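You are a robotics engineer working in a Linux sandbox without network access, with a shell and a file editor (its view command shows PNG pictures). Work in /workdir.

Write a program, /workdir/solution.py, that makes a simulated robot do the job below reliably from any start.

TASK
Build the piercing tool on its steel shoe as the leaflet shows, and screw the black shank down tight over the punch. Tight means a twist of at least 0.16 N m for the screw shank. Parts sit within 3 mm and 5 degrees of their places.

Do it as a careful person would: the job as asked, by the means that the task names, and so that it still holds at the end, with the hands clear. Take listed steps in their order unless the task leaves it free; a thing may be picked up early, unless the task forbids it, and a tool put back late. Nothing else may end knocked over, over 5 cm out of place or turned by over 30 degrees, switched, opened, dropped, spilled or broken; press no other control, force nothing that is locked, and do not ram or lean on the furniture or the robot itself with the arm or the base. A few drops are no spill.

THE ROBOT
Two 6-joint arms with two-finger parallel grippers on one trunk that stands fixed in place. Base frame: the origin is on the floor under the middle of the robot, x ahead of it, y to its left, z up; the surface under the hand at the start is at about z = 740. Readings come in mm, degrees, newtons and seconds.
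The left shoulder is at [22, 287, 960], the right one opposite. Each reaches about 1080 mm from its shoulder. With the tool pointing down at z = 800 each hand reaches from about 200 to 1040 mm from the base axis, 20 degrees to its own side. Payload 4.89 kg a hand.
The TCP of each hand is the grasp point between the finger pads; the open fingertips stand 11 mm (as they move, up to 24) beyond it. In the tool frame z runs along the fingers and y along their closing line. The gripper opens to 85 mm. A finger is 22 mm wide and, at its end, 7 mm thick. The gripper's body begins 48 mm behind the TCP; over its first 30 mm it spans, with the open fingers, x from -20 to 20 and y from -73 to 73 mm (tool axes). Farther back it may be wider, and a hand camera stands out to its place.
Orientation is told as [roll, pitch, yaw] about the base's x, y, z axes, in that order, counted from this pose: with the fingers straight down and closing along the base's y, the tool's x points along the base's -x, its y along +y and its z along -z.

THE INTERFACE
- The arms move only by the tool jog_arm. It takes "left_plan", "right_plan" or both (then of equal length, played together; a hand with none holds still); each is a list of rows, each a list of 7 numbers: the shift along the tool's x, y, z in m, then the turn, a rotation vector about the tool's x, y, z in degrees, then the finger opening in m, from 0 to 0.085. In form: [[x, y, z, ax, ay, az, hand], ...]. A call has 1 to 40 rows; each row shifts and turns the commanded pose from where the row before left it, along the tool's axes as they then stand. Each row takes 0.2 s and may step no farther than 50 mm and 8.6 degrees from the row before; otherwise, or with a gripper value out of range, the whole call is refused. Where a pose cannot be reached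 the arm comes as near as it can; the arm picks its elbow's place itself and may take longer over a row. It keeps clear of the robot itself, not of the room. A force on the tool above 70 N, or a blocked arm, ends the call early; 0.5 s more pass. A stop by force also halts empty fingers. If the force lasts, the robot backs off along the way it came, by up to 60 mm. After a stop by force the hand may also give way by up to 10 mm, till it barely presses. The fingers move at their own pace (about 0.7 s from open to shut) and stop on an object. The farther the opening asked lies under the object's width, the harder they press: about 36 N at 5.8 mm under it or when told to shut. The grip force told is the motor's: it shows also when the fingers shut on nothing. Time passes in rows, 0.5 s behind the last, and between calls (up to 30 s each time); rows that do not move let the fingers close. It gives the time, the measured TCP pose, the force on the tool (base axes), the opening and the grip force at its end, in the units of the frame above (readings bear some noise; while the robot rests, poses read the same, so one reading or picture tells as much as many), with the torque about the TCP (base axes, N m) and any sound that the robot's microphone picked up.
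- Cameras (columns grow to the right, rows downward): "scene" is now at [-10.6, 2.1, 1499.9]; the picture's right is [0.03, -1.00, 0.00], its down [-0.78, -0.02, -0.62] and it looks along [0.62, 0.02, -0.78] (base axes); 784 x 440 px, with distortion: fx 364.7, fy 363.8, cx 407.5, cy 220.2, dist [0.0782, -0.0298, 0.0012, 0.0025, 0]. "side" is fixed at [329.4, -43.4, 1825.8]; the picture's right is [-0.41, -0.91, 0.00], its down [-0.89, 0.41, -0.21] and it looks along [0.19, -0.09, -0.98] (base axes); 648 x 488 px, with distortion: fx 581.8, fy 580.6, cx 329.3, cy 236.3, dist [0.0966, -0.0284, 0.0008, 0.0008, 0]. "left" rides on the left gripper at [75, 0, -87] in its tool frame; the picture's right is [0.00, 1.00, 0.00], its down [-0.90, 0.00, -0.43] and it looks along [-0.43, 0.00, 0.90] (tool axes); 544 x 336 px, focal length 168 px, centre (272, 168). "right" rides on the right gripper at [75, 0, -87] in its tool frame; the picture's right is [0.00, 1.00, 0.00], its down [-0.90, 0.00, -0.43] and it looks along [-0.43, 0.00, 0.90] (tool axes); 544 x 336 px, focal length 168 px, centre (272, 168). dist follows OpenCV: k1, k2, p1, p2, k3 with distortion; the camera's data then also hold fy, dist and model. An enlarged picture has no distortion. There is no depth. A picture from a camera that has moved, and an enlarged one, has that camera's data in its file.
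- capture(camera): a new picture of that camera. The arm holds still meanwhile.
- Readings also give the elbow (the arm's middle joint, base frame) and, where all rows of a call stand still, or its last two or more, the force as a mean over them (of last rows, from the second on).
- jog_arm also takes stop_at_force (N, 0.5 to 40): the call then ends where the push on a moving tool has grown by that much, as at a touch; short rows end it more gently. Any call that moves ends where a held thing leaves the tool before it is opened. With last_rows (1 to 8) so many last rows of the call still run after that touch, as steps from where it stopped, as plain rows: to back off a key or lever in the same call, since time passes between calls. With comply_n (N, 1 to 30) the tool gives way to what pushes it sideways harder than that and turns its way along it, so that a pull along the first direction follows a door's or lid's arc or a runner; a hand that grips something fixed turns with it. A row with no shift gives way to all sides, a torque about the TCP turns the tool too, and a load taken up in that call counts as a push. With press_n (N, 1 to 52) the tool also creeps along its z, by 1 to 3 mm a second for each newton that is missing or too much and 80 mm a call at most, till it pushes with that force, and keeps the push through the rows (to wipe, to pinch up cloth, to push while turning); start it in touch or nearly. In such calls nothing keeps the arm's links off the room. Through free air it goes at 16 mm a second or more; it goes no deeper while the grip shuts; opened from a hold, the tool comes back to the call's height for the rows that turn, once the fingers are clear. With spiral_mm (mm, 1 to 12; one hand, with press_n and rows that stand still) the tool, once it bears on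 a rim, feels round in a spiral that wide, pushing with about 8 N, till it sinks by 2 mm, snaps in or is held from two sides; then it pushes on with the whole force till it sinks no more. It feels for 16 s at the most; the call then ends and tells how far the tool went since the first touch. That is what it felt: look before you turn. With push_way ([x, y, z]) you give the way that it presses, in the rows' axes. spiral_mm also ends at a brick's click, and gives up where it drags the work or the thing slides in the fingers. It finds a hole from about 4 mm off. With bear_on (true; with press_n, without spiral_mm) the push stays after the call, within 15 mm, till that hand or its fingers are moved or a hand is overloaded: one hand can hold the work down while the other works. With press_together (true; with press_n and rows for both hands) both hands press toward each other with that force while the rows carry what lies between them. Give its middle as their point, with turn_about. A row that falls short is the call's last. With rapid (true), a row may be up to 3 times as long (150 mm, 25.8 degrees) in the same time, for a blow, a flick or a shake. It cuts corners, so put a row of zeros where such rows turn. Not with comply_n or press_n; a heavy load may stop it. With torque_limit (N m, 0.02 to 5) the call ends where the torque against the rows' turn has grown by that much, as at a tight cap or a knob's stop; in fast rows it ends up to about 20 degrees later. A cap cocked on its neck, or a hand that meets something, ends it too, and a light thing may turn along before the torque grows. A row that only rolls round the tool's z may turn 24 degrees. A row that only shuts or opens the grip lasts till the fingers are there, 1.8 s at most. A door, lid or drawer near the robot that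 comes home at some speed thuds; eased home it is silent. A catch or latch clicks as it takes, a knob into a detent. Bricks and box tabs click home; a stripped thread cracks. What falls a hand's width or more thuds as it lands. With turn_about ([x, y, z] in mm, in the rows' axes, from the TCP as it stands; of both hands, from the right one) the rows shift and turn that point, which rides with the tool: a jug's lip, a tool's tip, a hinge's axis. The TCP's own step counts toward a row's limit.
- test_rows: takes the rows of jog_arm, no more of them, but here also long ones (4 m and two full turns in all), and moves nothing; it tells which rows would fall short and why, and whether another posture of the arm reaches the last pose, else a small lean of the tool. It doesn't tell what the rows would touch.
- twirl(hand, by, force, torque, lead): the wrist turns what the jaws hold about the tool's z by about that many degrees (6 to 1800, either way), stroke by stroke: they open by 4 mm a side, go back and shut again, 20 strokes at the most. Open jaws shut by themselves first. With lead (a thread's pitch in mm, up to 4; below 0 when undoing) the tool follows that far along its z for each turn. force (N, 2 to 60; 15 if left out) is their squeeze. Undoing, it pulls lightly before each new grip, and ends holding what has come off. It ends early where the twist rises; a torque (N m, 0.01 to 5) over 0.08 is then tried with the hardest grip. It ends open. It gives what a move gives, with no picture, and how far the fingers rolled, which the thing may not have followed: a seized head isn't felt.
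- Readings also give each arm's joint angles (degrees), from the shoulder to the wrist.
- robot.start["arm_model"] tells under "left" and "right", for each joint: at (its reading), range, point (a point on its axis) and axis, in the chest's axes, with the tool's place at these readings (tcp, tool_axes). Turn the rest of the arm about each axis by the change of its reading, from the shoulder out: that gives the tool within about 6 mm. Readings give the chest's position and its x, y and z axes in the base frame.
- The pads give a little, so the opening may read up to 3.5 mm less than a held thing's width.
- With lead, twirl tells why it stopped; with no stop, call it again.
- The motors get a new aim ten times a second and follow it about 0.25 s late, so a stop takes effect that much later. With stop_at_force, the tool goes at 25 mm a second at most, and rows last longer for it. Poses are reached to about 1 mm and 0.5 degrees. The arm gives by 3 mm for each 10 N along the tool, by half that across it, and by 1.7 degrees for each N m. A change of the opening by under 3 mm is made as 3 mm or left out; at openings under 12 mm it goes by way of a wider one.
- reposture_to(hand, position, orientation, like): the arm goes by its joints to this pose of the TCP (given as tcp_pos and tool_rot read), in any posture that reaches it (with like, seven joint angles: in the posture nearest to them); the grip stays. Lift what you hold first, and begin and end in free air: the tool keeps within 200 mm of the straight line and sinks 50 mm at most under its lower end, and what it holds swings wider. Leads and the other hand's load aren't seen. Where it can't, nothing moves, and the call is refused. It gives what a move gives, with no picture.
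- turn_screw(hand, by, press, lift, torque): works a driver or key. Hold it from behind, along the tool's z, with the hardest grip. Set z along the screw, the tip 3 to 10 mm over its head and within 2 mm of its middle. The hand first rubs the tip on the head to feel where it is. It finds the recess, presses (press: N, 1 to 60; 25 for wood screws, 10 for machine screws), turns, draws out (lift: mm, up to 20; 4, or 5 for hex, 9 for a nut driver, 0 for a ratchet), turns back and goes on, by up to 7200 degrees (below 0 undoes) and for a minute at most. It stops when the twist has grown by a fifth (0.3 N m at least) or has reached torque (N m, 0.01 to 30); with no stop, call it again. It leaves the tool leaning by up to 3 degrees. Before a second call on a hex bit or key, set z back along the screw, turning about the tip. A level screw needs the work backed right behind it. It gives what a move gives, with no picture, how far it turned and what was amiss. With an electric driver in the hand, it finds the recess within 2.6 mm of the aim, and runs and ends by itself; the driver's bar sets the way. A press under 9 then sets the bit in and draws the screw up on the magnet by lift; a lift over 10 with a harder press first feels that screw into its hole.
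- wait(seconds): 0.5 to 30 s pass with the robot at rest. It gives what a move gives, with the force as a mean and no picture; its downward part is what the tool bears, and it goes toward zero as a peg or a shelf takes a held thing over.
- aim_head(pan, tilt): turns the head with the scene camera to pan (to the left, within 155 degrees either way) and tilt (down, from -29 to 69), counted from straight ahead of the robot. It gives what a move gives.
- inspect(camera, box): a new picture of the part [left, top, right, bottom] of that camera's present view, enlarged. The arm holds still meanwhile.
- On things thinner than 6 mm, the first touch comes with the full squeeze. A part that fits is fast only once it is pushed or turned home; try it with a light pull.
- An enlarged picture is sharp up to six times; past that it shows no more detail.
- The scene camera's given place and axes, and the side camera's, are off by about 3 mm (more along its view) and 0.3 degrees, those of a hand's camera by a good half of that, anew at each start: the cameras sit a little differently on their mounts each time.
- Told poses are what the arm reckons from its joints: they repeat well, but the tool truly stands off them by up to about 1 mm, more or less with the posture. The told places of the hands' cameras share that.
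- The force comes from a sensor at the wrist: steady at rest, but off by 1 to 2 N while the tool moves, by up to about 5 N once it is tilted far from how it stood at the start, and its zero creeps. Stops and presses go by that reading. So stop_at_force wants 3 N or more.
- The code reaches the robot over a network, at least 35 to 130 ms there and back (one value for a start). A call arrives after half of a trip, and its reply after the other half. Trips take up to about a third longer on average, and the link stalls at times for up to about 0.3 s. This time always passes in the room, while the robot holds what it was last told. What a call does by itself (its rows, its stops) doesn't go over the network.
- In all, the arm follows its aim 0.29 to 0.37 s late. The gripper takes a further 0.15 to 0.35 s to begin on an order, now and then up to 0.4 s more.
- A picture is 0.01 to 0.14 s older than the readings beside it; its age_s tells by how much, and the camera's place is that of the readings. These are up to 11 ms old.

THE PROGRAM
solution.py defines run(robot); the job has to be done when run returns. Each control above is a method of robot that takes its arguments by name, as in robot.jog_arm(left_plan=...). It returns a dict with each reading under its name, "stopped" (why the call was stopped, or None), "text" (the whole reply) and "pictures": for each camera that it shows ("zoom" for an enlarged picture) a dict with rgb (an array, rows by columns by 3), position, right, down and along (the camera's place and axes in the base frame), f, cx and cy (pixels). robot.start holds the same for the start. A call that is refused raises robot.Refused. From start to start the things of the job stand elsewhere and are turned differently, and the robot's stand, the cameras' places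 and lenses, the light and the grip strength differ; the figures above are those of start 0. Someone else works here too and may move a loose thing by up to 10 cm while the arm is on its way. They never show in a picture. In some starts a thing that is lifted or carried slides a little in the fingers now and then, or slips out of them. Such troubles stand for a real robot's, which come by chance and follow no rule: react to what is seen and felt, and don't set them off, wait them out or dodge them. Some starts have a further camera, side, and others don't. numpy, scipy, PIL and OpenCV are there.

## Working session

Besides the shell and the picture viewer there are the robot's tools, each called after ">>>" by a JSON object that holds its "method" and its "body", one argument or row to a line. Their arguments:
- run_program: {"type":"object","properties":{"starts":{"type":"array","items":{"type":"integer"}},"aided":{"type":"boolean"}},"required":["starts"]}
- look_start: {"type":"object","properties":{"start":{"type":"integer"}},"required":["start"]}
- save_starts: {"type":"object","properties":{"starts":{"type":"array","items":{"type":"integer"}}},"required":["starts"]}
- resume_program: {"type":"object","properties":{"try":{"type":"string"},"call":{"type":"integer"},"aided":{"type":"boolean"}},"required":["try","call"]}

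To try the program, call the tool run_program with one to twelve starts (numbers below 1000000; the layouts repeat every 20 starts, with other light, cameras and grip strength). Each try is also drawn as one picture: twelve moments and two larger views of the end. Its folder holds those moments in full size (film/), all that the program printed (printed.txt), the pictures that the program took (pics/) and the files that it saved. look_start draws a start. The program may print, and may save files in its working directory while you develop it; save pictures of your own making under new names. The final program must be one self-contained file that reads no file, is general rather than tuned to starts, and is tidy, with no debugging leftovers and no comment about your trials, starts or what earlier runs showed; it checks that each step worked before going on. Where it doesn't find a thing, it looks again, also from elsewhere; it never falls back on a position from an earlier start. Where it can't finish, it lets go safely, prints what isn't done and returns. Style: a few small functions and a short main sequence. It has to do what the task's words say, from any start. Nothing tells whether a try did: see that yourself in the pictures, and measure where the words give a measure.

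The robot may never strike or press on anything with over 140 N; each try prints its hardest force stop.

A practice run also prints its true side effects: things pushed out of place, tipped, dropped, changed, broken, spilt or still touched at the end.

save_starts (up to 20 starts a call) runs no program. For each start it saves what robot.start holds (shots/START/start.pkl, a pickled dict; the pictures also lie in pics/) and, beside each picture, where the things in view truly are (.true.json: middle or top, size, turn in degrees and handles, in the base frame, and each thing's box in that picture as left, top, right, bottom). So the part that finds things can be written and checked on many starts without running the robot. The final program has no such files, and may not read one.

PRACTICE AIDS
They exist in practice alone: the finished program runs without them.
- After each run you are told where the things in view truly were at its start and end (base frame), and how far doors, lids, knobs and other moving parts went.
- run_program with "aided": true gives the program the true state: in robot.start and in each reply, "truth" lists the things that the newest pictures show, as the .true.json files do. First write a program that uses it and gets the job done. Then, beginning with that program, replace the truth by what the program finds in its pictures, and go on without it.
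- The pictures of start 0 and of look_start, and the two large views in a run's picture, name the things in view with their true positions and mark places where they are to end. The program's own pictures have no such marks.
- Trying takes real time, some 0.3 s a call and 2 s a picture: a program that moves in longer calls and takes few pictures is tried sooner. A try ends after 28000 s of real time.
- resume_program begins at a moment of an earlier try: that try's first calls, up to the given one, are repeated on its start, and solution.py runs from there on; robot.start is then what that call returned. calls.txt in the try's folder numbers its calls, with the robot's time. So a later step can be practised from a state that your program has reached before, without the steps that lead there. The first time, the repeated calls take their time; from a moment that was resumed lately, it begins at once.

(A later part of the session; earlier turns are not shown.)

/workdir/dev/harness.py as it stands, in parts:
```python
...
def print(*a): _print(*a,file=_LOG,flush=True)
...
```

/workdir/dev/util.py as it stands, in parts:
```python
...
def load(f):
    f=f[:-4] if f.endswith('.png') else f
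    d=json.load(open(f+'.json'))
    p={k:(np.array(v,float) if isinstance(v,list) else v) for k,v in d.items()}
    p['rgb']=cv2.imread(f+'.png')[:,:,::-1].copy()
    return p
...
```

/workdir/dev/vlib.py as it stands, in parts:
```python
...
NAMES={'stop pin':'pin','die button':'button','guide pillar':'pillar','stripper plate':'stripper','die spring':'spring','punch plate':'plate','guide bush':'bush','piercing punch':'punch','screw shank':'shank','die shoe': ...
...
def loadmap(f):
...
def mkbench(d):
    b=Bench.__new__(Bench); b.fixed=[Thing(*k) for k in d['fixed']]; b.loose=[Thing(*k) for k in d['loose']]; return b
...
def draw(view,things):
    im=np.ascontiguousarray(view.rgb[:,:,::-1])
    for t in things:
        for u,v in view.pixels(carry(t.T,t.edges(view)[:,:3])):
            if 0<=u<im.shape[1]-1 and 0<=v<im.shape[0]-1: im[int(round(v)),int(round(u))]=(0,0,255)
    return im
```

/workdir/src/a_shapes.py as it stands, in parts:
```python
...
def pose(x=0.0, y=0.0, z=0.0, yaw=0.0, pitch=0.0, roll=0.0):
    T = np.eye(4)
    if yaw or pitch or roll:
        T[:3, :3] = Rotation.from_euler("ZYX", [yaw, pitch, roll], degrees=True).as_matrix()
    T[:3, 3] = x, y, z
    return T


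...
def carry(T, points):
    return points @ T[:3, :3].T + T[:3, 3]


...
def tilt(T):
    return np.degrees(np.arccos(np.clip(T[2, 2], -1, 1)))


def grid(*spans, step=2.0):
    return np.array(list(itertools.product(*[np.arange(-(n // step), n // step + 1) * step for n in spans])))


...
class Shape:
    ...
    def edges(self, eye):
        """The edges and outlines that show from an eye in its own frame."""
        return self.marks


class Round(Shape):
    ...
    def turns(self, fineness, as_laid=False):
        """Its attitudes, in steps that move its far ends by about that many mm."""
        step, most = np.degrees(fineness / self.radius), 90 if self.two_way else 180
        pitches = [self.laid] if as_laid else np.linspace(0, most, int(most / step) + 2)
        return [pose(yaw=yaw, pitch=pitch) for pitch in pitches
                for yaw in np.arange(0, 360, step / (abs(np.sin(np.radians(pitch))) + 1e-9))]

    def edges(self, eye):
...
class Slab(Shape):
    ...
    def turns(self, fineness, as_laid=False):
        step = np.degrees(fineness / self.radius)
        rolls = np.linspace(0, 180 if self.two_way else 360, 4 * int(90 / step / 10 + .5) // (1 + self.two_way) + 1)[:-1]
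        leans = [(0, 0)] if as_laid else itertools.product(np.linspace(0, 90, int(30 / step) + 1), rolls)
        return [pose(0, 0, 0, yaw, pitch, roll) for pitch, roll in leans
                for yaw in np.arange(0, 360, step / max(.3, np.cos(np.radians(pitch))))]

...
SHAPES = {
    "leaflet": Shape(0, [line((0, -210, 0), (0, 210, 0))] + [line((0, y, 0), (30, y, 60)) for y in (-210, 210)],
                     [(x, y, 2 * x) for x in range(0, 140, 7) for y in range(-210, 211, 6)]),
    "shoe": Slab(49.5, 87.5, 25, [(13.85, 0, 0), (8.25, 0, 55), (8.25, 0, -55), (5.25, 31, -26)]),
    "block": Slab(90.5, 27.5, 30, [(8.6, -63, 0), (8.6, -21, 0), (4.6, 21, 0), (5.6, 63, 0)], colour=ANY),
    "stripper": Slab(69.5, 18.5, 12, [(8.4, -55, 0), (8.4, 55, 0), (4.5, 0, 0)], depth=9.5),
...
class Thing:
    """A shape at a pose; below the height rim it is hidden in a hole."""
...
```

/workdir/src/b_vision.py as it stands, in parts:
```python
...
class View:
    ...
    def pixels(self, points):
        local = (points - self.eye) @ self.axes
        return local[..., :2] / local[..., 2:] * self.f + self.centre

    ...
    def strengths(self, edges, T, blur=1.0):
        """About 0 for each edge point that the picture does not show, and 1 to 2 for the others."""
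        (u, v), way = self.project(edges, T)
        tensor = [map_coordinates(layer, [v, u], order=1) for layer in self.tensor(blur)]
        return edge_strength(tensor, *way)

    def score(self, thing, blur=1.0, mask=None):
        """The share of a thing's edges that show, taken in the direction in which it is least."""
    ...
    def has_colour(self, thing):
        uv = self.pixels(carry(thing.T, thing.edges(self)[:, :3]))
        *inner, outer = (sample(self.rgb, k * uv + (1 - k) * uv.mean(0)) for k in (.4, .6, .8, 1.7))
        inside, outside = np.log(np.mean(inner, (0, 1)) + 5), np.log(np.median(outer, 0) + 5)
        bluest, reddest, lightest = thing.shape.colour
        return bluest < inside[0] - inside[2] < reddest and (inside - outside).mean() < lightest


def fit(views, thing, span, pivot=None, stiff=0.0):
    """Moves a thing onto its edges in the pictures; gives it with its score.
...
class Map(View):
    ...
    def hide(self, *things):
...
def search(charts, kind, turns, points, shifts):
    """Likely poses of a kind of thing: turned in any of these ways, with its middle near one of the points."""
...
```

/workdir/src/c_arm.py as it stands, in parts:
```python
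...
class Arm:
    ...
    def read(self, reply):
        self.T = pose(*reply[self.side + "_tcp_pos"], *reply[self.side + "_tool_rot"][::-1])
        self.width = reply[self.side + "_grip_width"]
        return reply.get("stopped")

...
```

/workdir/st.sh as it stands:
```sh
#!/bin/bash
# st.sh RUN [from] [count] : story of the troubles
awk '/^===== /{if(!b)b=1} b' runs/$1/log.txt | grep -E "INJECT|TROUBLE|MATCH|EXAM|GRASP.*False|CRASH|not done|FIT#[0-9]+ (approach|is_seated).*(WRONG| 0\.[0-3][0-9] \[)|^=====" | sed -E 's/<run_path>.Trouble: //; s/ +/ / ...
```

View /tmp/m.png

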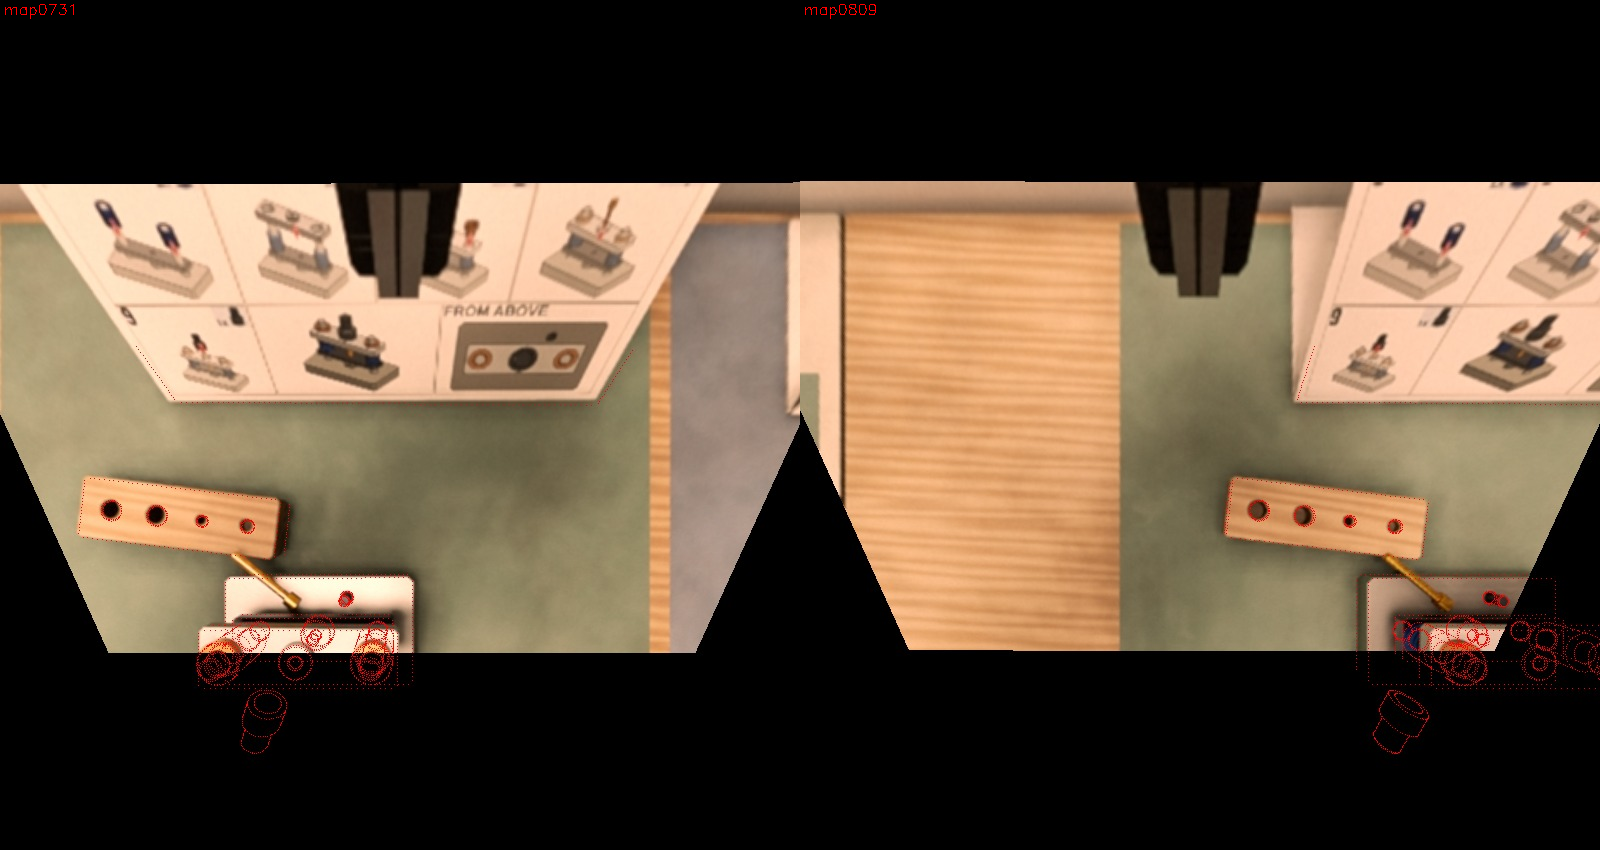

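```bash
cd /workdir && cat > dev/vt20.py <<'E'
exec(open('dev/vlib.py').read())
m,d=loadmap(sys.argv[1]); kind=sys.argv[2]; b=mkbench(d)
m.hide(*b.fixed,*b.loose)
print([ (t['centre'],t['tilt'],{k:v for k,v in t.items() if k not in('centre','tilt','name')}) for t in d['truth'] if NAMES.get(t['name'])==kind])
tr=np.array([t['centre'] for t in d['truth'] if NAMES.get(t['name'])==kind][0],float)
p=m.eye+(tr-m.eye)*(758-m.eye[2])/(tr-m.eye)[2]
for pt in (tr,p):
  for fine in (7,3):
    f=search([m],kind,SHAPES[kind].turns(fine),[pt],grid(10,10,0))
    t=f[0]; t2,_=fit([m],t,(1.5,1.5,0,3,0,0))
    print(pt.round(),fine,t.mid.round(),tilt(t.T).round(),round(m.score(t,1.6,m.open),2),round(m.score(t2,1.,m.open),2),round(m.score(t2,1.),2),m.has_colour(t))
im=draw(m,[t2]); im[m.open==0]//=2
u,v=m.pixels(tr).astype(int); cv2.imwrite('/tmp/m.png',cv2.resize(im[v-100:v+100,u-150:u+150][::-1,::-1],None,fx=3,fy=3))
E
python3 dev/vt20.py runs/018_start43/map0731.pkl punch
```

```text
[([633.0, 122.0, 773.0], 92, {'size': [14.0, 14.0, 74.0], 'yaw': -38.0, 'foot_top_z': [762.0, 784.0]})]
[633. 122. 773.] 7 [625. 124. 773.] 42.0 0.26 0.12 0.27 False
[633. 122. 773.] 3 [623. 122. 773.] 149.0 0.33 0.18 0.08 False
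[631. 127. 758.] 7 [637. 135. 758.] 116.0 0.28 0.12 0.02 True
[631. 127. 758.] 3 [637. 135. 758.] 117.0 0.28 0.15 0.05 True
```

View /tmp/m.png

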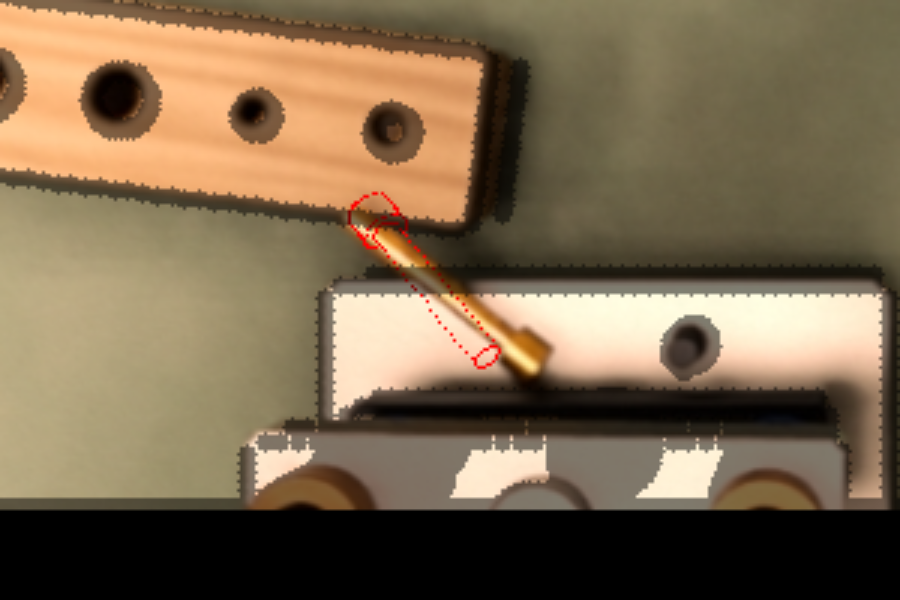

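```bash
cd /workdir && cat >> dev/vt20.py <<'E'
T=pose(*tr,float(sys.argv[3]),float(sys.argv[4]))@pose(*-SHAPES[kind].mid); t=Thing(kind,T)
t2,s=fit([m],t,(3,3,0,3,0,0)); print('true',t2.mid.round(1),s,m.score(t2,1.6,m.open),m.score(t2,1,m.open),np.tanh(m.strengths(t2.edges(m),t2.T,1.6)).mean(),m.has_colour(t2))
im=cv2.resize(m.rgb[:,:,::-1],None,fx=6,fy=6,interpolation=cv2.INTER_CUBIC)
e=t2.edges(m); st=np.tanh(m.strengths(e,t2.T,1.))
for (a,b_),s in zip(m.pixels(carry(t2.T,e[:,:3])),st): cv2.circle(im,(int(a*6+3),int(b_*6+3)),2,(0,255,0) if s>.3 else (0,0,255) if s<0 else (0,255,255),-1)
cv2.imwrite('/tmp/m.png',im[6*(v-60):6*(v+60),6*(u-70):6*(u+70)][::-1,::-1])
E
python3 dev/vt20.py runs/018_start43/map0731.pkl punch -128 92 | tail -1
```

```text
true [634.9 122.  773. ] 0.17016553246229657 0.14448206328416185 0.18110489231112573 0.33381139874195537 True
```

View /tmp/m.png

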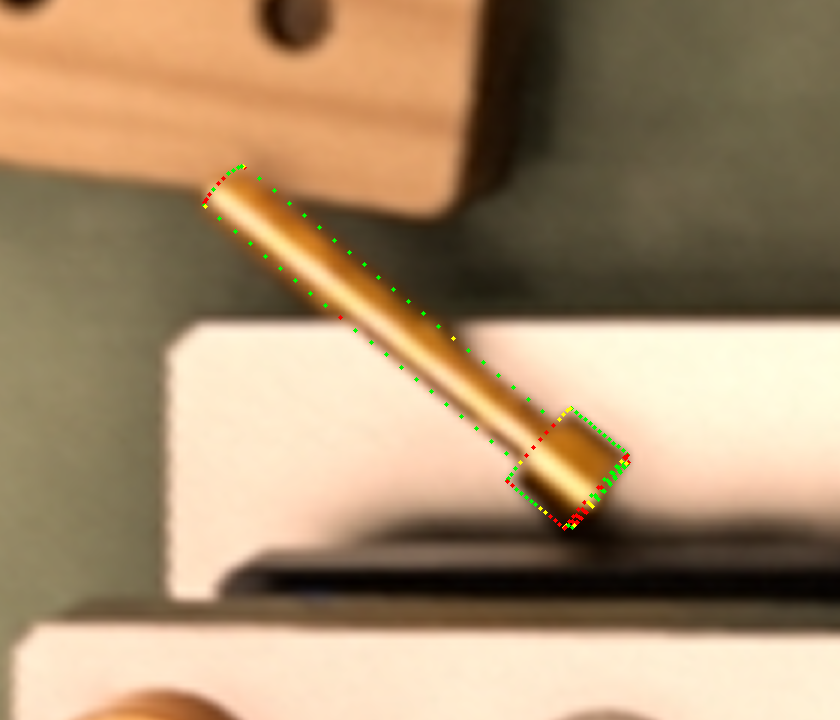

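```bash
cd /workdir && for s in 30 31 32; do echo ---$s; ./st.sh 018_start$s 1 400 | grep -v "no [-0]" | cut -c1-140 | head -48; done
```

```text
---30
===== pin #41
 MATCH shank 0.16 [595 354 757] 102 | 0.16 [573 348 758] 180 | 0.15 [458 148 758] 154 err=[ 111.4 -233.9 0. ] tilt=102 WRONG (23 s)
 MATCH shank 0.42 [700 122 758] 103 | 0.41 [694 103 758] 141 | 0.29 [711 107 757] 102 err=[ 6.1 -2.4 -1. ] tilt=102 WRONG (68 s)
 EXAM#76 shank YES 0.48 [707 120 760] tilt 103 err=[-0.9 -0.1 -2.6] tilt=102 0.48@103 0.17@69 0.07@161 0.44@97 0.44@97 0.17@145 0.06@151 0.1
===== stripper #162
INJECT drop stripper row 6/19
TROUBLE the arm was stopped on its way
===== stripper #178
 MATCH stripper 0.86 [553 139 746] 0 | 0.84 [544 137 758] 0 | 0.48 [560 139 758] 36 err=[-0.8 -1.2 0. ] tilt=0 (42 s)
 EXAM#206 stripper YES 0.84 [553 138 746] tilt 0 err=[-1.4 -0.2 -0.2] tilt=0 0.84@1 0.55@29 0.84@1 0.47@29 0.17@150 0.22@10 0.23@14 0.26@0
 GRASP stripper tilt 0 hand [513 135 766 5 0 0] rest 0 width 37 direct False gap 51
===== spring #267
TROUBLE the spring has slipped out of the fingers
===== spring #280
 MATCH spring 0.89 [546 297 758] 0 | 0.53 [559 305 758] 36 | 0.07 [600 -36 756] 0 err=[ 0.7 -0.7 -2. ] tilt=0 (6 s)
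 EXAM#308 spring YES 0.82 [548 296 757] tilt 0 err=[-0.9 0.1 -1.2] tilt=0 0.62@13 0.51@14 0.82@0 0.47@14 0.69@10 0.57@15 0.68@7 0.54@16
===== plate #329
INJECT drop plate row 7/28
TROUBLE the arm was stopped on its way
===== plate #347
 MATCH plate 0.79 [ 595 -171 747] 0 | 0.70 [ 586 -169 758] 180 | 0.55 [ 601 -172 758] 115 err=[-1.1 1.4 0. ] tilt=0 (88 s)
 EXAM#375 plate YES 0.90 [ 593 -169 748] tilt 0 err=[ 0.6 -0.6 -0.6] tilt=0 0.81@179 0.90@0 0.46@151 0.52@151 0.74@2 0.56@174 0.45@29 0.47@2
===== bush #396
INJECT drop bush row 0/10
TROUBLE the arm was stopped on its way
===== bush #412
 MATCH bush 0.81 [493 -19 752] 0 | 0.78 [501 -19 758] 60 | 0.73 [494 -19 758] 140 err=[-1.1 0.9 -0.5] tilt=0 (9 s)
 EXAM#440 bush YES 0.87 [492 -18 753] tilt 0 err=[-0.4 -0.4 -1.5] tilt=0 0.87@2 0.86@2 0.87@2 0.86@3 0.32@166 0.62@14 0.35@164 0.79@8
===== punch #485
INJECT drop punch row 13/17
TROUBLE the arm was stopped on its way
===== punch #500
 MATCH punch 0.46 [667 143 758] 159 | 0.44 [678 152 758] 159 | 0.43 [702 186 758] 42 err=[ 11.4 22.7 -12. ] tilt=87 WRONG (32 s)
 MATCH punch 0.53 [700 207 758] 95 | 0.46 [671 156 758] 148 | 0.42 [666 144 758] 159 err=[-22.4 -40.6 -12. ] tilt=87 WRONG (80 s)
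 MATCH punch 0.46 [661 134 758] 21 | 0.39 [664 149 758] 169 | 0.32 [722 174 758] 74 err=[ 16.7 31.5 -12. ] tilt=87 WRONG (11 s)
 MATCH punch 0.33 [588 25 823] 0 | 0.26 [654 126 758] 32 | 0.19 [660 148 758] 148 err=[ 89.7 141.5 -77. ] tilt=87 WRONG (16 s)
 MATCH punch 0.46 [771 385 758] 95 | 0.39 [653 385 758] 95 | 0.31 [680 170 758] 64 err=[ -93.1 -219. -12. ] tilt=87 WRONG (13 s)
 MATCH punch 0.26 [660 135 758] 53 | 0.23 [635 369 758] 53 | 0.22 [653 146 758] 138 err=[ 17.7 30.7 -12. ] tilt=87 WRONG (13 s)
 MATCH punch 0.24 [ 883 -309 758] 148 | 0.19 [ 868 -313 758] 21 err=[-204.9 475. -12. ] tilt=87 WRONG (13 s)
 MATCH punch 0.08 [ 376 -339 758] 159 | 0.04 [ 368 -272 758] 148 | 0.01 [ 419 -304 758] 148 err=[302. 505. -12.] tilt=87 WRONG (15 s)
TROUBLE the punch is not to be seen
===== punch #675
 MATCH punch 0.45 [677 152 758] 159 | 0.42 [667 164 758] 85 | 0.41 [640 119 758] 32 err=[ 0.5 13.9 -12. ] tilt=87 WRONG (32 s)
 MATCH punch 0.53 [700 207 758] 95 | 0.45 [667 154 758] 148 | 0.42 [668 164 758] 85 err=[-22.3 -40.6 -12. ] tilt=87 WRONG (72 s)
 MATCH punch 0.54 [662 134 758] 21 | 0.36 [680 160 758] 85 | 0.36 [666 149 758] 169 err=[ 16.5 31.8 -12. ] tilt=87 WRONG (11 s)
 MATCH punch 0.29 [662 152 758] 148 | 0.17 [395 -41 758] 180 | 0.15 [393 75 758] 148 err=[ 15.6 13.5 -12. ] tilt=87 WRONG (16 s)
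 MATCH punch 0.44 [771 385 758] 95 | 0.41 [821 384 758] 95 | 0.40 [726 295 783] 0 err=[ -93.4 -218.8 -12. ] tilt=87 WRONG (16 s)
 MATCH punch 0.21 [662 173 758] 74 | 0.21 [637 375 758] 53 | 0.18 [642 361 758] 42 err=[ 15.5 -7.1 -12. ] tilt=87 WRONG (16 s)
---31
===== pillar #89
INJECT drop pillar row 11/19
TROUBLE the arm was stopped on its way
===== pillar #105
 MATCH pillar 0.40 [871 319 758] 48 | 0.28 [710 46 758] 69 | 0.15 [634 21 822] 0 err=[-118.6 18.6 44. ] tilt=0 WRONG (38 s)
 EXAM#151 pillar YES 0.55 [716 55 766] tilt 72 err=[ 0.2 -1.4 -1.5] tilt=73 0.40@80 0.55@72 0.28@82 0.17@82 0.54@73 0.22@86 0.10@84 0.22@85
 GRASP pillar tilt 72 hand [716 56 779 -12 -10 0] rest 0 width 16 direct False gap 30
===== spring #233
INJECT drop spring row 12/14
TROUBLE the arm was stopped on its way
===== spring #249
 MATCH spring 0.85 [603 -86 756] 0 | 0.64 [625 -93 758] 72 | 0.12 [283 403 756] 0 err=[-1.2 -0.6 0. ] tilt=0 (8 s)
 EXAM#286 spring YES 0.84 [602 -87 758] tilt 0 err=[-0.1 0.3 -1.7] tilt=0 0.59@13 0.84@0 0.70@7 0.50@14 0.62@15 0.56@15 0.61@17 0.54@17
 MATCH bush 0.66 [638 -98 752] 0 | 0.65 [ 651 -100 758] 80 | 0.58 [640 -98 758] 160 err=[-0.8 -0.8 -0.5] tilt=0 (12 s)
 EXAM#304 bush YES 0.85 [637 -99 753] tilt 0 err=[ 0.5 0. -1.9] tilt=0 0.85@1 0.85@1 0.85@1 0.67@10 0.71@10 0.34@165 0.25@157 0.32@167
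===== bush #374
INJECT drop bush row 8/11
TROUBLE the arm was stopped on its way
===== bush #390
 MATCH bush 0.70 [ 637 -127 758] 180 | 0.51 [ 640 -127 752] 0 | 0.09 [432 -7 752] 0 err=[ 5. -2.1 -7. ] tilt=180 WRONG (13 s)
 EXAM#418 bush YES 0.83 [ 642 -129 753] tilt 179 err=[ 0.4 -0.1 -2.2] tilt=180 0.52@13 0.55@15 0.83@179 0.51@14 0.74@178 0.62@161 0.46@29 0.
 GRASP bush tilt 179 hand [ 667 -145 763 -31 62 1] rest 90 width 30 direct False gap 44
TROUBLE the fingers did not close on the bush
===== bush #428
 MATCH bush 0.71 [ 630 -121 758] 180 | 0.53 [ 624 -118 758] 20 | 0.10 [432 -7 752] 0 (14 s)
 EXAM#456 bush YES 0.83 [ 635 -123 753] tilt 179 0.83@179 0.54@14 0.58@14 0.63@3 0.45@25 0.45@32 0.54@20 0.44@28
 GRASP bush tilt 179 hand [ 659 -139 763 -32 61 0] rest 90 width 30 direct False gap 44
TROUBLE the fingers did not close on the bush
===== bush #466
 MATCH bush 0.69 [ 621 -117 758] 180 | 0.53 [ 624 -117 752] 0 | 0.09 [432 -7 752] 0 err=[ 4.8 -1.8 -7. ] tilt=180 WRONG (15 s)
 EXAM#494 bush YES 0.81 [ 626 -119 753] tilt 179 err=[ 0.2 0.4 -1.8] tilt=180 0.53@14 0.81@179 0.50@16 0.60@4 0.75@177 0.50@19 0.50@26 0.45@
 GRASP bush tilt 179 hand [ 653 -134 763 -31 62 -2] rest 90 width 30 direct False gap 44
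TROUBLE the fingers did not close on the bush
===== bush #504
 MATCH bush 0.69 [ 616 -114 758] 180 | 0.52 [ 618 -115 752] 0 | 0.36 [ 602 -112 752] 0 err=[ 4.8 -1.6 -7. ] tilt=180 WRONG (13 s)
 EXAM#532 bush YES 0.84 [ 621 -116 753] tilt 180 err=[ 0.3 0.5 -2.3] tilt=180 0.84@180 0.52@14 0.62@13 0.50@13 0.75@177 0.45@30 0.49@20 0.44
 GRASP bush tilt 180 hand [ 646 -132 762 -30 62 0] rest 90 width 30 direct False gap 44
TROUBLE the fingers did not close on the bush
===== bush #542
 MATCH bush 0.71 [ 610 -111 758] 180 | 0.53 [ 612 -111 752] 0 | 0.09 [432 -7 752] 0 err=[ 4.7 -1.6 -7. ] tilt=180 WRONG (13 s)
 EXAM#570 bush YES 0.82 [ 614 -113 753] tilt 179 err=[ 0.7 0.3 -1.6] tilt=180 0.55@13 0.61@14 0.64@2 0.82@179 0.73@170 0.52@11 0.60@18 0.81@
 GRASP bush tilt 179 hand [ 641 -128 763 -31 61 -1] rest 90 width 30 direct False gap 44
TROUBLE the fingers did not close on the bush
===== bush #580
 MATCH bush 0.72 [ 603 -108 758] 180 | 0.52 [ 606 -108 752] 0 | 0.09 [432 -7 752] 0 err=[ 5.1 -2. -7. ] tilt=180 WRONG (10 s)
 EXAM#608 bush YES 0.83 [ 608 -110 753] tilt 180 err=[ 0.3 0.2 -2.2] tilt=180 0.49@3 0.83@180 0.45@30 0.75@178 0.60@14 0.65@166 0.42@31 0.43
 GRASP bush tilt 180 hand [ 632 -127 763 -33 62 0] rest 90 width 30 direct False gap 44
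TROUBLE the fingers did not close on the bush
---32
===== pin #41
INJECT drop pin row 6/13
TROUBLE the arm was stopped on its way
===== pin #58
 MATCH pin 0.28 [ 784 -118 758] 45 | 0.26 [ 796 -119 758] 0 | 0.22 [ 624 -229 758] 68 err=[-32.2 269.5 -13. ] tilt=90 WRONG (5 s)
 MATCH pin 0.33 [ 785 -118 758] 45 | 0.29 [603 -81 758] 68 | 0.24 [838 -94 758] 45 err=[-33.1 269.5 -13. ] tilt=90 WRONG (10 s)
 MATCH pin 0.44 [714 49 769] 0 | 0.38 [833 -96 758] 45 | 0.34 [712 45 802] 0 err=[ 38.2 101.8 -24. ] tilt=90 WRONG (3 s)
 EXAM#137 pin YES 0.31 [718 46 753] tilt 19 err=[ 33.9 104.9 -8. ] tilt=90 WRONG 0.06@16 0.00@54 0.27@47 -0.00@90 0.01@56 0.22@56 0.13@72 0.
===== pin #144
 MATCH pin 0.28 [754 -10 758] 68 | 0.23 [ 623 -228 758] 68 | 0.18 [758 253 758] 23 err=[ -1.8 160.9 -13. ] tilt=90 WRONG (5 s)
 MATCH pin 0.34 [ 785 -118 758] 45 | 0.27 [602 -78 758] 68 | 0.24 [838 -94 758] 45 err=[-33.1 269.4 -13. ] tilt=90 WRONG (7 s)
 MATCH pin 0.51 [714 49 772] 0 | 0.40 [832 -96 758] 45 | 0.27 [750 140 758] 90 err=[ 38.4 102.1 -27. ] tilt=90 WRONG (3 s)
 MATCH pin 0.47 [287 -58 758] 23 | 0.38 [636 -35 758] 68 | 0.36 [606 -74 758] 68 err=[465.1 209.1 -13. ] tilt=90 WRONG (2 s)
 MATCH pin 0.40 [944 353 758] 0 | 0.31 [930 344 758] 45 | 0.30 [917 310 758] 68 err=[-191.5 -202.4 -13. ] tilt=90 WRONG (3 s)
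 MATCH pin 0.72 [292 153 758] 22 | 0.44 [284 144 758] 68 err=[459.9 -2.1 -13. ] tilt=90 WRONG (2 s)
 MATCH pin 0.31 [ 648 -248 758] 90 | 0.27 [ 806 -130 758] 23 | 0.26 [ 912 -316 758] 68 err=[104.5 399.1 -13. ] tilt=90 WRONG (2 s)
 MATCH pin 0.33 [ 615 -310 758] 68 | 0.29 [ 296 -149 758] 23 | 0.28 [ 645 -226 758] 45 err=[137.5 461.5 -13. ] tilt=90 WRONG (2 s)
TROUBLE the pin is not to be seen
===== pin #439
 MATCH pin 0.35 [ 797 -120 758] 0 | 0.28 [ 784 -118 758] 45 | 0.28 [754 -10 758] 45 err=[-44.5 270.8 -13. ] tilt=90 WRONG (3 s)
 MATCH pin 0.31 [ 786 -118 758] 45 | 0.28 [603 -80 758] 68 | 0.25 [838 -94 758] 45 err=[-34.5 269.1 -13. ] tilt=90 WRONG (10 s)
 MATCH pin 0.48 [714 49 769] 0 | 0.33 [647 58 758] 23 | 0.32 [833 -96 758] 45 err=[ 38.2 101.9 -24. ] tilt=90 WRONG (3 s)
 MATCH pin 0.46 [290 -62 758] 22 | 0.29 [640 -34 758] 68 | 0.26 [621 -9 758] 68 err=[462.2 213.2 -13. ] tilt=90 WRONG (3 s)
 MATCH pin 0.33 [916 310 758] 68 | 0.32 [955 349 758] 45 | 0.23 [753 258 758] 22 err=[-164. -159.5 -13. ] tilt=90 WRONG (2 s)
 MATCH pin 0.72 [292 153 758] 22 | 0.46 [287 283 758] 45 err=[460.4 -2.3 -13. ] tilt=90 WRONG (3 s)
 MATCH pin 0.31 [ 648 -248 758] 90 | 0.30 [ 800 -132 758] 90 | 0.29 [ 817 -121 758] 23 err=[104.3 398.9 -13. ] tilt=90 WRONG (3 s)
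 MATCH pin 0.29 [ 611 -316 758] 68 | 0.28 [ 646 -229 758] 45 | 0.21 [ 628 -278 758] 68 err=[141.3 466.6 -13. ] tilt=90 WRONG (2 s)
TROUBLE the pin is not to be seen
===== pin #747
 MATCH pin 0.29 [ 785 -118 758] 45 | 0.25 [ 800 -118 758] 90 | 0.25 [754 -10 758] 45 err=[-33.1 269.1 -13. ] tilt=90 WRONG (6 s)
 MATCH pin 0.30 [ 785 -118 758] 45 | 0.29 [604 -81 758] 68 | 0.23 [ 690 -226 758] 68 err=[-32.7 269.5 -13. ] tilt=90 WRONG (9 s)
 MATCH pin 0.55 [714 49 769] 0 | 0.42 [712 45 802] 0 | 0.32 [751 139 758] 90 err=[ 38.3 102.1 -24. ] tilt=90 WRONG (4 s)
 EXAM#862 pin YES 0.36 [715 47 755] tilt 16 err=[ 37.1 104.1 -9.6] tilt=90 WRONG 0.20@37 0.03@37 0.03@90 0.00@71 0.08@16 0.36@16 -0.01@18 -0
===== pin #869
 MATCH pin 0.33 [ 797 -120 758] 0 | 0.29 [280 365 758] 23 | 0.28 [754 -10 758] 45 err=[-44.5 270.7 -13. ] tilt=90 WRONG (6 s)
 MATCH pin 0.32 [ 786 -118 758] 45 | 0.29 [603 -80 758] 68 | 0.23 [754 -8 758] 68 err=[-33.6 269.1 -13. ] tilt=90 WRONG (9 s)
 MATCH pin 0.50 [714 49 766] 0 | 0.39 [713 45 796] 0 | 0.32 [ 804 -123 758] 22 err=[ 38.4 102. -21. ] tilt=90 WRONG (2 s)
 MATCH pin 0.31 [619 -9 758] 68 | 0.26 [641 -36 758] 23 | 0.25 [630 -40 758] 90 err=[132.6 159.7 -13. ] tilt=90 WRONG (2 s)
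 MATCH pin 0.31 [954 350 758] 90 | 0.29 [917 310 758] 68 | 0.28 [941 354 758] 90 err=[-202.4 -199. -13. ] tilt=90 WRONG (3 s)
 MATCH pin 0.73 [292 154 758] 22 | 0.35 [632 347 758] 45 | 0.30 [621 323 758] 68 err=[460.3 -2.6 -13. ] tilt=90 WRONG (2 s)
 MATCH pin 0.33 [ 957 -283 758] 90 | 0.30 [ 938 -282 758] 23 | 0.26 [ 910 -316 758] 68 err=[-205.4 434.4 -13. ] tilt=90 WRONG (3 s)
 MATCH pin 0.33 [ 613 -328 758] 68 | 0.26 [ 630 -283 758] 68 | 0.22 [ 288 -281 758] 90 err=[139. 479.2 -13. ] tilt=90 WRONG (2 s)
TROUBLE the pin is not to be seen
===== pin #1158
 MATCH pin 0.26 [753 -8 758] 45 | 0.25 [280 365 758] 23 | 0.23 [ 784 -112 758] 45 err=[ -1.1 159.5 -13. ] tilt=90 WRONG (5 s)
 MATCH pin 0.29 [ 786 -118 758] 45 | 0.27 [603 -81 758] 68 | 0.21 [ 690 -226 758] 68 err=[-33.7 269.5 -13. ] tilt=90 WRONG (9 s)
 MATCH pin 0.49 [716 46 775] 0 | 0.34 [752 144 758] 68 | 0.34 [646 58 758] 23 err=[ 36.4 104.6 -30. ] tilt=90 WRONG (3 s)
 MATCH pin 0.54 [288 -58 758] 23 | 0.31 [619 -10 758] 68 | 0.21 [637 -41 758] 23 err=[464. 209.2 -13. ] tilt=90 WRONG (3 s)
```

```bash
cd /workdir && cat > dev/crop.py <<'E'
# crop.py out.png half scale  map.pkl:x,y,z ...
exec(open('dev/vlib.py').read())
ims=[];h=int(sys.argv[2]);k=float(sys.argv[3])
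for a in sys.argv[4:]:
    f,p=a.split(':'); m,d=loadmap(f); u,v=m.pixels(np.array(eval(p),float)).astype(int)
    im=cv2.copyMakeBorder(m.rgb[:,:,::-1],h,h,h,h,0)[v:v+2*h,u:u+2*h][::-1,::-1]
    im=cv2.resize(im,None,fx=k,fy=k,interpolation=cv2.INTER_CUBIC); cv2.putText(im,f.split('/',1)[1],(3,14),0,.45,(0,0,255),1); ims.append(im)
while len(ims)%4: ims.append(0*ims[0])
cv2.imwrite(sys.argv[1],np.vstack([np.hstack(ims[i:i+4]) for i in range(0,len(ims),4)]))
E
grep "MAP#" runs/018_start30/log.txt | cut -c1-60| sed -n 8,14p; grep "MAP#" runs/018_start32/log.txt | cut -c1-60| sed -n 3,10p;  grep -A14 "GRASP bush tilt 179" runs/018_start31/log.txt | head -12 | cut -c1-200
```

```text
 MAP#421 (280, -560) (960, 600) missing {'bush': 1}
 MAP#509 (280, -560) (960, 600) missing {'punch': 1}
 MAP#555 (280, -560) (960, 600) missing {'punch': 1}
 MAP#577 [ 560. -200.] [960. 200.] missing {'punch': 1}
 MAP#598 [ 260. -200.] [660. 200.] missing {'punch': 1}
 MAP#628 [560. 120.] [960. 520.] missing {'punch': 1}
 MAP#667 [260. 120.] [660. 520.] missing {'punch': 1}
 MAP#67 (280, -560) (960, 600) missing {'pin': 1}
 MAP#95 (280, -560) (960, 600) missing {'pin': 1}
 MAP#119 [ 560. -200.] [960. 200.] missing {'pin': 1}
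 MAP#153 (280, -560) (960, 600) missing {'pin': 1}
 MAP#181 (280, -560) (960, 600) missing {'pin': 1}
 MAP#224 [ 560. -200.] [960. 200.] missing {'pin': 1}
 MAP#267 [ 260. -200.] [660. 200.] missing {'pin': 1}
 MAP#310 [560. 120.] [960. 520.] missing {'pin': 1}
  GRASP bush tilt 179 hand [ 667 -145  763  -31   62    1] rest 90 width 30 direct False gap 44
   #424 r t=720 pick>grip>grip>move p=[676.7, -152.4, 769.0] r=[1.3, 61.7, -31.0] F=[-1.7, 3.5, -0.9] w=44.5 
   #425 r t=722 pick>grip>grip>move p=[666.9, -144.6, 763.0] r=[1.0, 61.1, -31.2] F=[-1.8, 3.5, -1.2] w=44.5 
   #426 r t=723 pick>grip>grip>fingers p=[666.9, -144.6, 762.9] r=[1.0, 61.1, -31.2] F=[-1.6, 3.8, -0.8] w=0.0 
   #427 r t=725 pick>grip>grip>fingers p=[666.9, -144.6, 762.9] r=[1.0, 61.1, -31.2] F=[-1.7, 3.4, -1.0] w=43.9 
the fingers did not close on the bush
TROUBLE <run_path>.Trouble: the fingers did not close on the bush
   #428 r t=726 recover>recover>move p=[697.0, -163.3, 782.4] r=[1.0, 61.1, -31.2] F=[-1.9, 3.6, -1.7] w=43.9 
===== bush #428
   #429 r t=732 find>survey>survey>head_map>use>move p=[451.9, -851.6, 1078.5] r=[0.3, 0.1, -29.8] F=[0.4, 0.5, 0.0] w=43.9 
 MAP#437 (280, -560) (960, 600) missing {'bush': 1}
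  MATCH bush 0.71 [ 630 -121  758] 180 | 0.53 [ 624 -118  758] 20 | 0.10 [432  -7 752] 0  (14 s)
```

```bash
cd /workdir && a=runs/018_start30; b=runs/018_start32; python3 dev/crop.py /tmp/m.png 90 2.1 $a/map0555.pkl:678,166,746 $a/map0577.pkl:678,166,746 $a/map0598.pkl:678,166,746 $a/map0628.pkl:678,166,746 $b/map0181.pkl:752,151,745 $b/map0224.pkl:752,151,745 $b/map0267.pkl:752,151,745 $b/map0310.pkl:752,151,745
```

```text
(no output)
```

View /tmp/m.png

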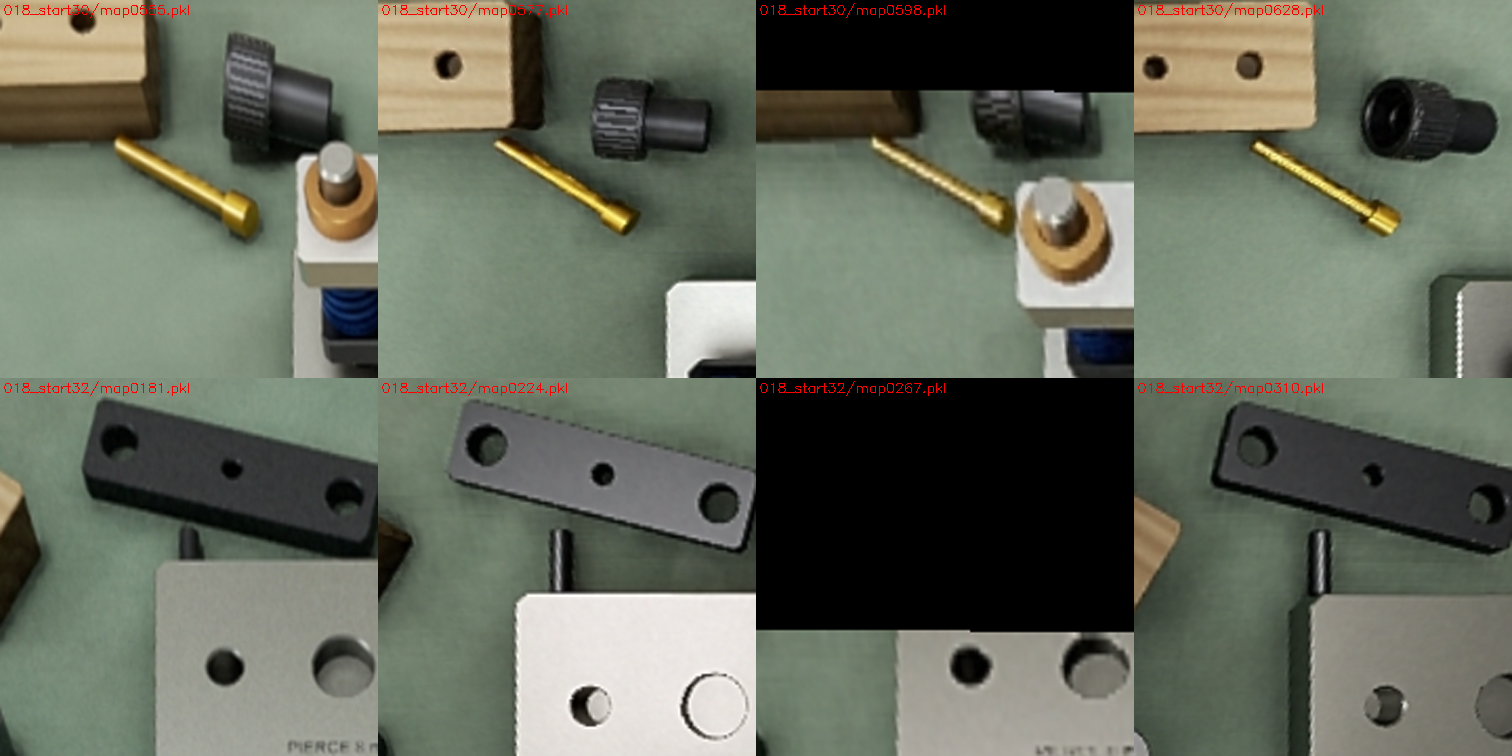

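```bash
cd /workdir && cat > dev/list20.py <<'E'
exec(open('dev/vlib.py').read())
for f in sorted(glob.glob('runs/01[4-9]*/wide*.pkl')):
    d=pickle.load(open(f,'rb')); kind=d['guess'][0]
    if not d['maps']: continue
    mid=(np.array(d['maps'][0]['low'])+d['maps'][0]['high'])/2
    known=[Thing(*k) for k in d['fixed']+d['loose']]
    tr=[t for t in d['truth'] if NAMES.get(t['name'])==kind and all(norm(k.mid-t['centre'])>8 for k in known if k.kind==kind)]
    if tr and norm(np.array(tr[-1]['centre'][:2])-mid)<50: print(f[5:],kind,tr[-1]['centre'],tr[-1]['tilt'],tr[-1]['yaw'],round(norm(np.array(tr[-1]['centre'][:2])-mid)))
E
python3 dev/list20.py | awk '{k=$2" "$3$4$5; if(!(k in s)){s[k]=1; print}}' | cut -c1-100; du -sh runs; df -h /workdir | tail -1
```

```text
016_start26/wide0086.pkl pin [713.0, 267.0, 775.0] 0 -117.0 2
016_start26/wide0155.pkl button [684.0, 78.0, 773.0] 26 -137.0 6
016_start26/wide0327.pkl spring [850.0, 85.0, 756.0] 0 108.0 27
016_start26/wide0416.pkl plate [603.0, 6.0, 751.0] 0 102.0 27
017_start27/wide0242.pkl plate [664.0, -314.0, 751.0] 0 -5.0 32
017_start27/wide0350.pkl punch [692.0, 7.0, 777.0] 0 -93.0 7
017_start27/wide0418.pkl shank [608.0, -244.0, 757.0] 102 -132.0 19
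017_start29/wide0105.pkl button [686.0, -2.0, 752.0] 0 -161.0 26
017_start29/wide0217.pkl stripper [551.0, -30.0, 771.0] 0 -105.0 6
017_start29/wide0268.pkl stripper [585.0, -74.0, 785.0] 0 90.0 1
017_start29/wide0343.pkl shank [465.0, -119.0, 757.0] 102 -75.0 15
017_start29/wide0361.pkl spring [485.0, -42.0, 756.0] 0 21.0 16
017_start29/wide0447.pkl plate [655.0, -242.0, 751.0] 0 -169.0 31
017_start29/wide0593.pkl punch [762.0, 148.0, 746.0] 87 26.0 37
017_start43/wide0076.pkl shank [494.0, 132.0, 757.0] 102 159.0 35
017_start43/wide0210.pkl spring [436.0, 143.0, 756.0] 0 -166.0 14
017_start43/wide0269.pkl spring [401.0, 276.0, 756.0] 0 113.0 15
018_start30/wide0076.pkl shank [706.0, 120.0, 757.0] 102 -95.0 27
018_start30/wide0206.pkl stripper [552.0, 138.0, 746.0] 0 -175.0 25
018_start30/wide0308.pkl spring [547.0, 296.0, 756.0] 0 46.0 19
018_start30/wide0375.pkl plate [594.0, -170.0, 751.0] 0 -172.0 26
018_start30/wide0440.pkl bush [492.0, -18.0, 751.0] 0 43.0 18
018_start30/wide0528.pkl punch [678.0, 166.0, 746.0] 87 -35.0 42
018_start30/wide1749.pkl punch [671.0, 171.0, 746.0] 87 -33.0 36
018_start31/wide0151.pkl pillar [716.0, 54.0, 764.0] 73 68.0 29
018_start31/wide0286.pkl spring [602.0, -87.0, 756.0] 0 -164.0 19
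018_start31/wide0304.pkl bush [637.0, -99.0, 751.0] 0 -65.0 24
018_start31/wide0418.pkl bush [642.0, -129.0, 751.0] 180 83.0 25
018_start31/wide0494.pkl bush [626.0, -119.0, 751.0] 180 100.0 24
018_start31/wide0532.pkl bush [621.0, -116.0, 751.0] 180 84.0 24
018_start31/wide0570.pkl bush [615.0, -113.0, 751.0] 180 89.0 24
018_start31/wide0608.pkl bush [608.0, -110.0, 751.0] 180 80.0 24
018_start31/wide0646.pkl bush [601.0, -107.0, 751.0] 180 85.0 23
018_start31/wide0684.pkl bush [594.0, -103.0, 751.0] 180 104.0 22
018_start31/wide0722.pkl bush [589.0, -100.0, 751.0] 180 110.0 23
018_start32/wide1293.pkl pin [752.0, 151.0, 745.0] 90 -90.0 16
018_start43/wide0120.pkl pin [616.0, 49.0, 766.0] 0 177.0 0
018_start43/wide0269.pkl pillar [693.0, 225.0, 802.0] 0 -90.0 43
018_start43/wide0379.pkl stripper [541.0, 258.0, 746.0] 0 111.0 27
018_start43/wide0493.pkl plate [588.0, 59.0, 869.0] 0 -94.0 46
4.2G	runs
/dev/vda        252G  5.7G   76G   7% /
```

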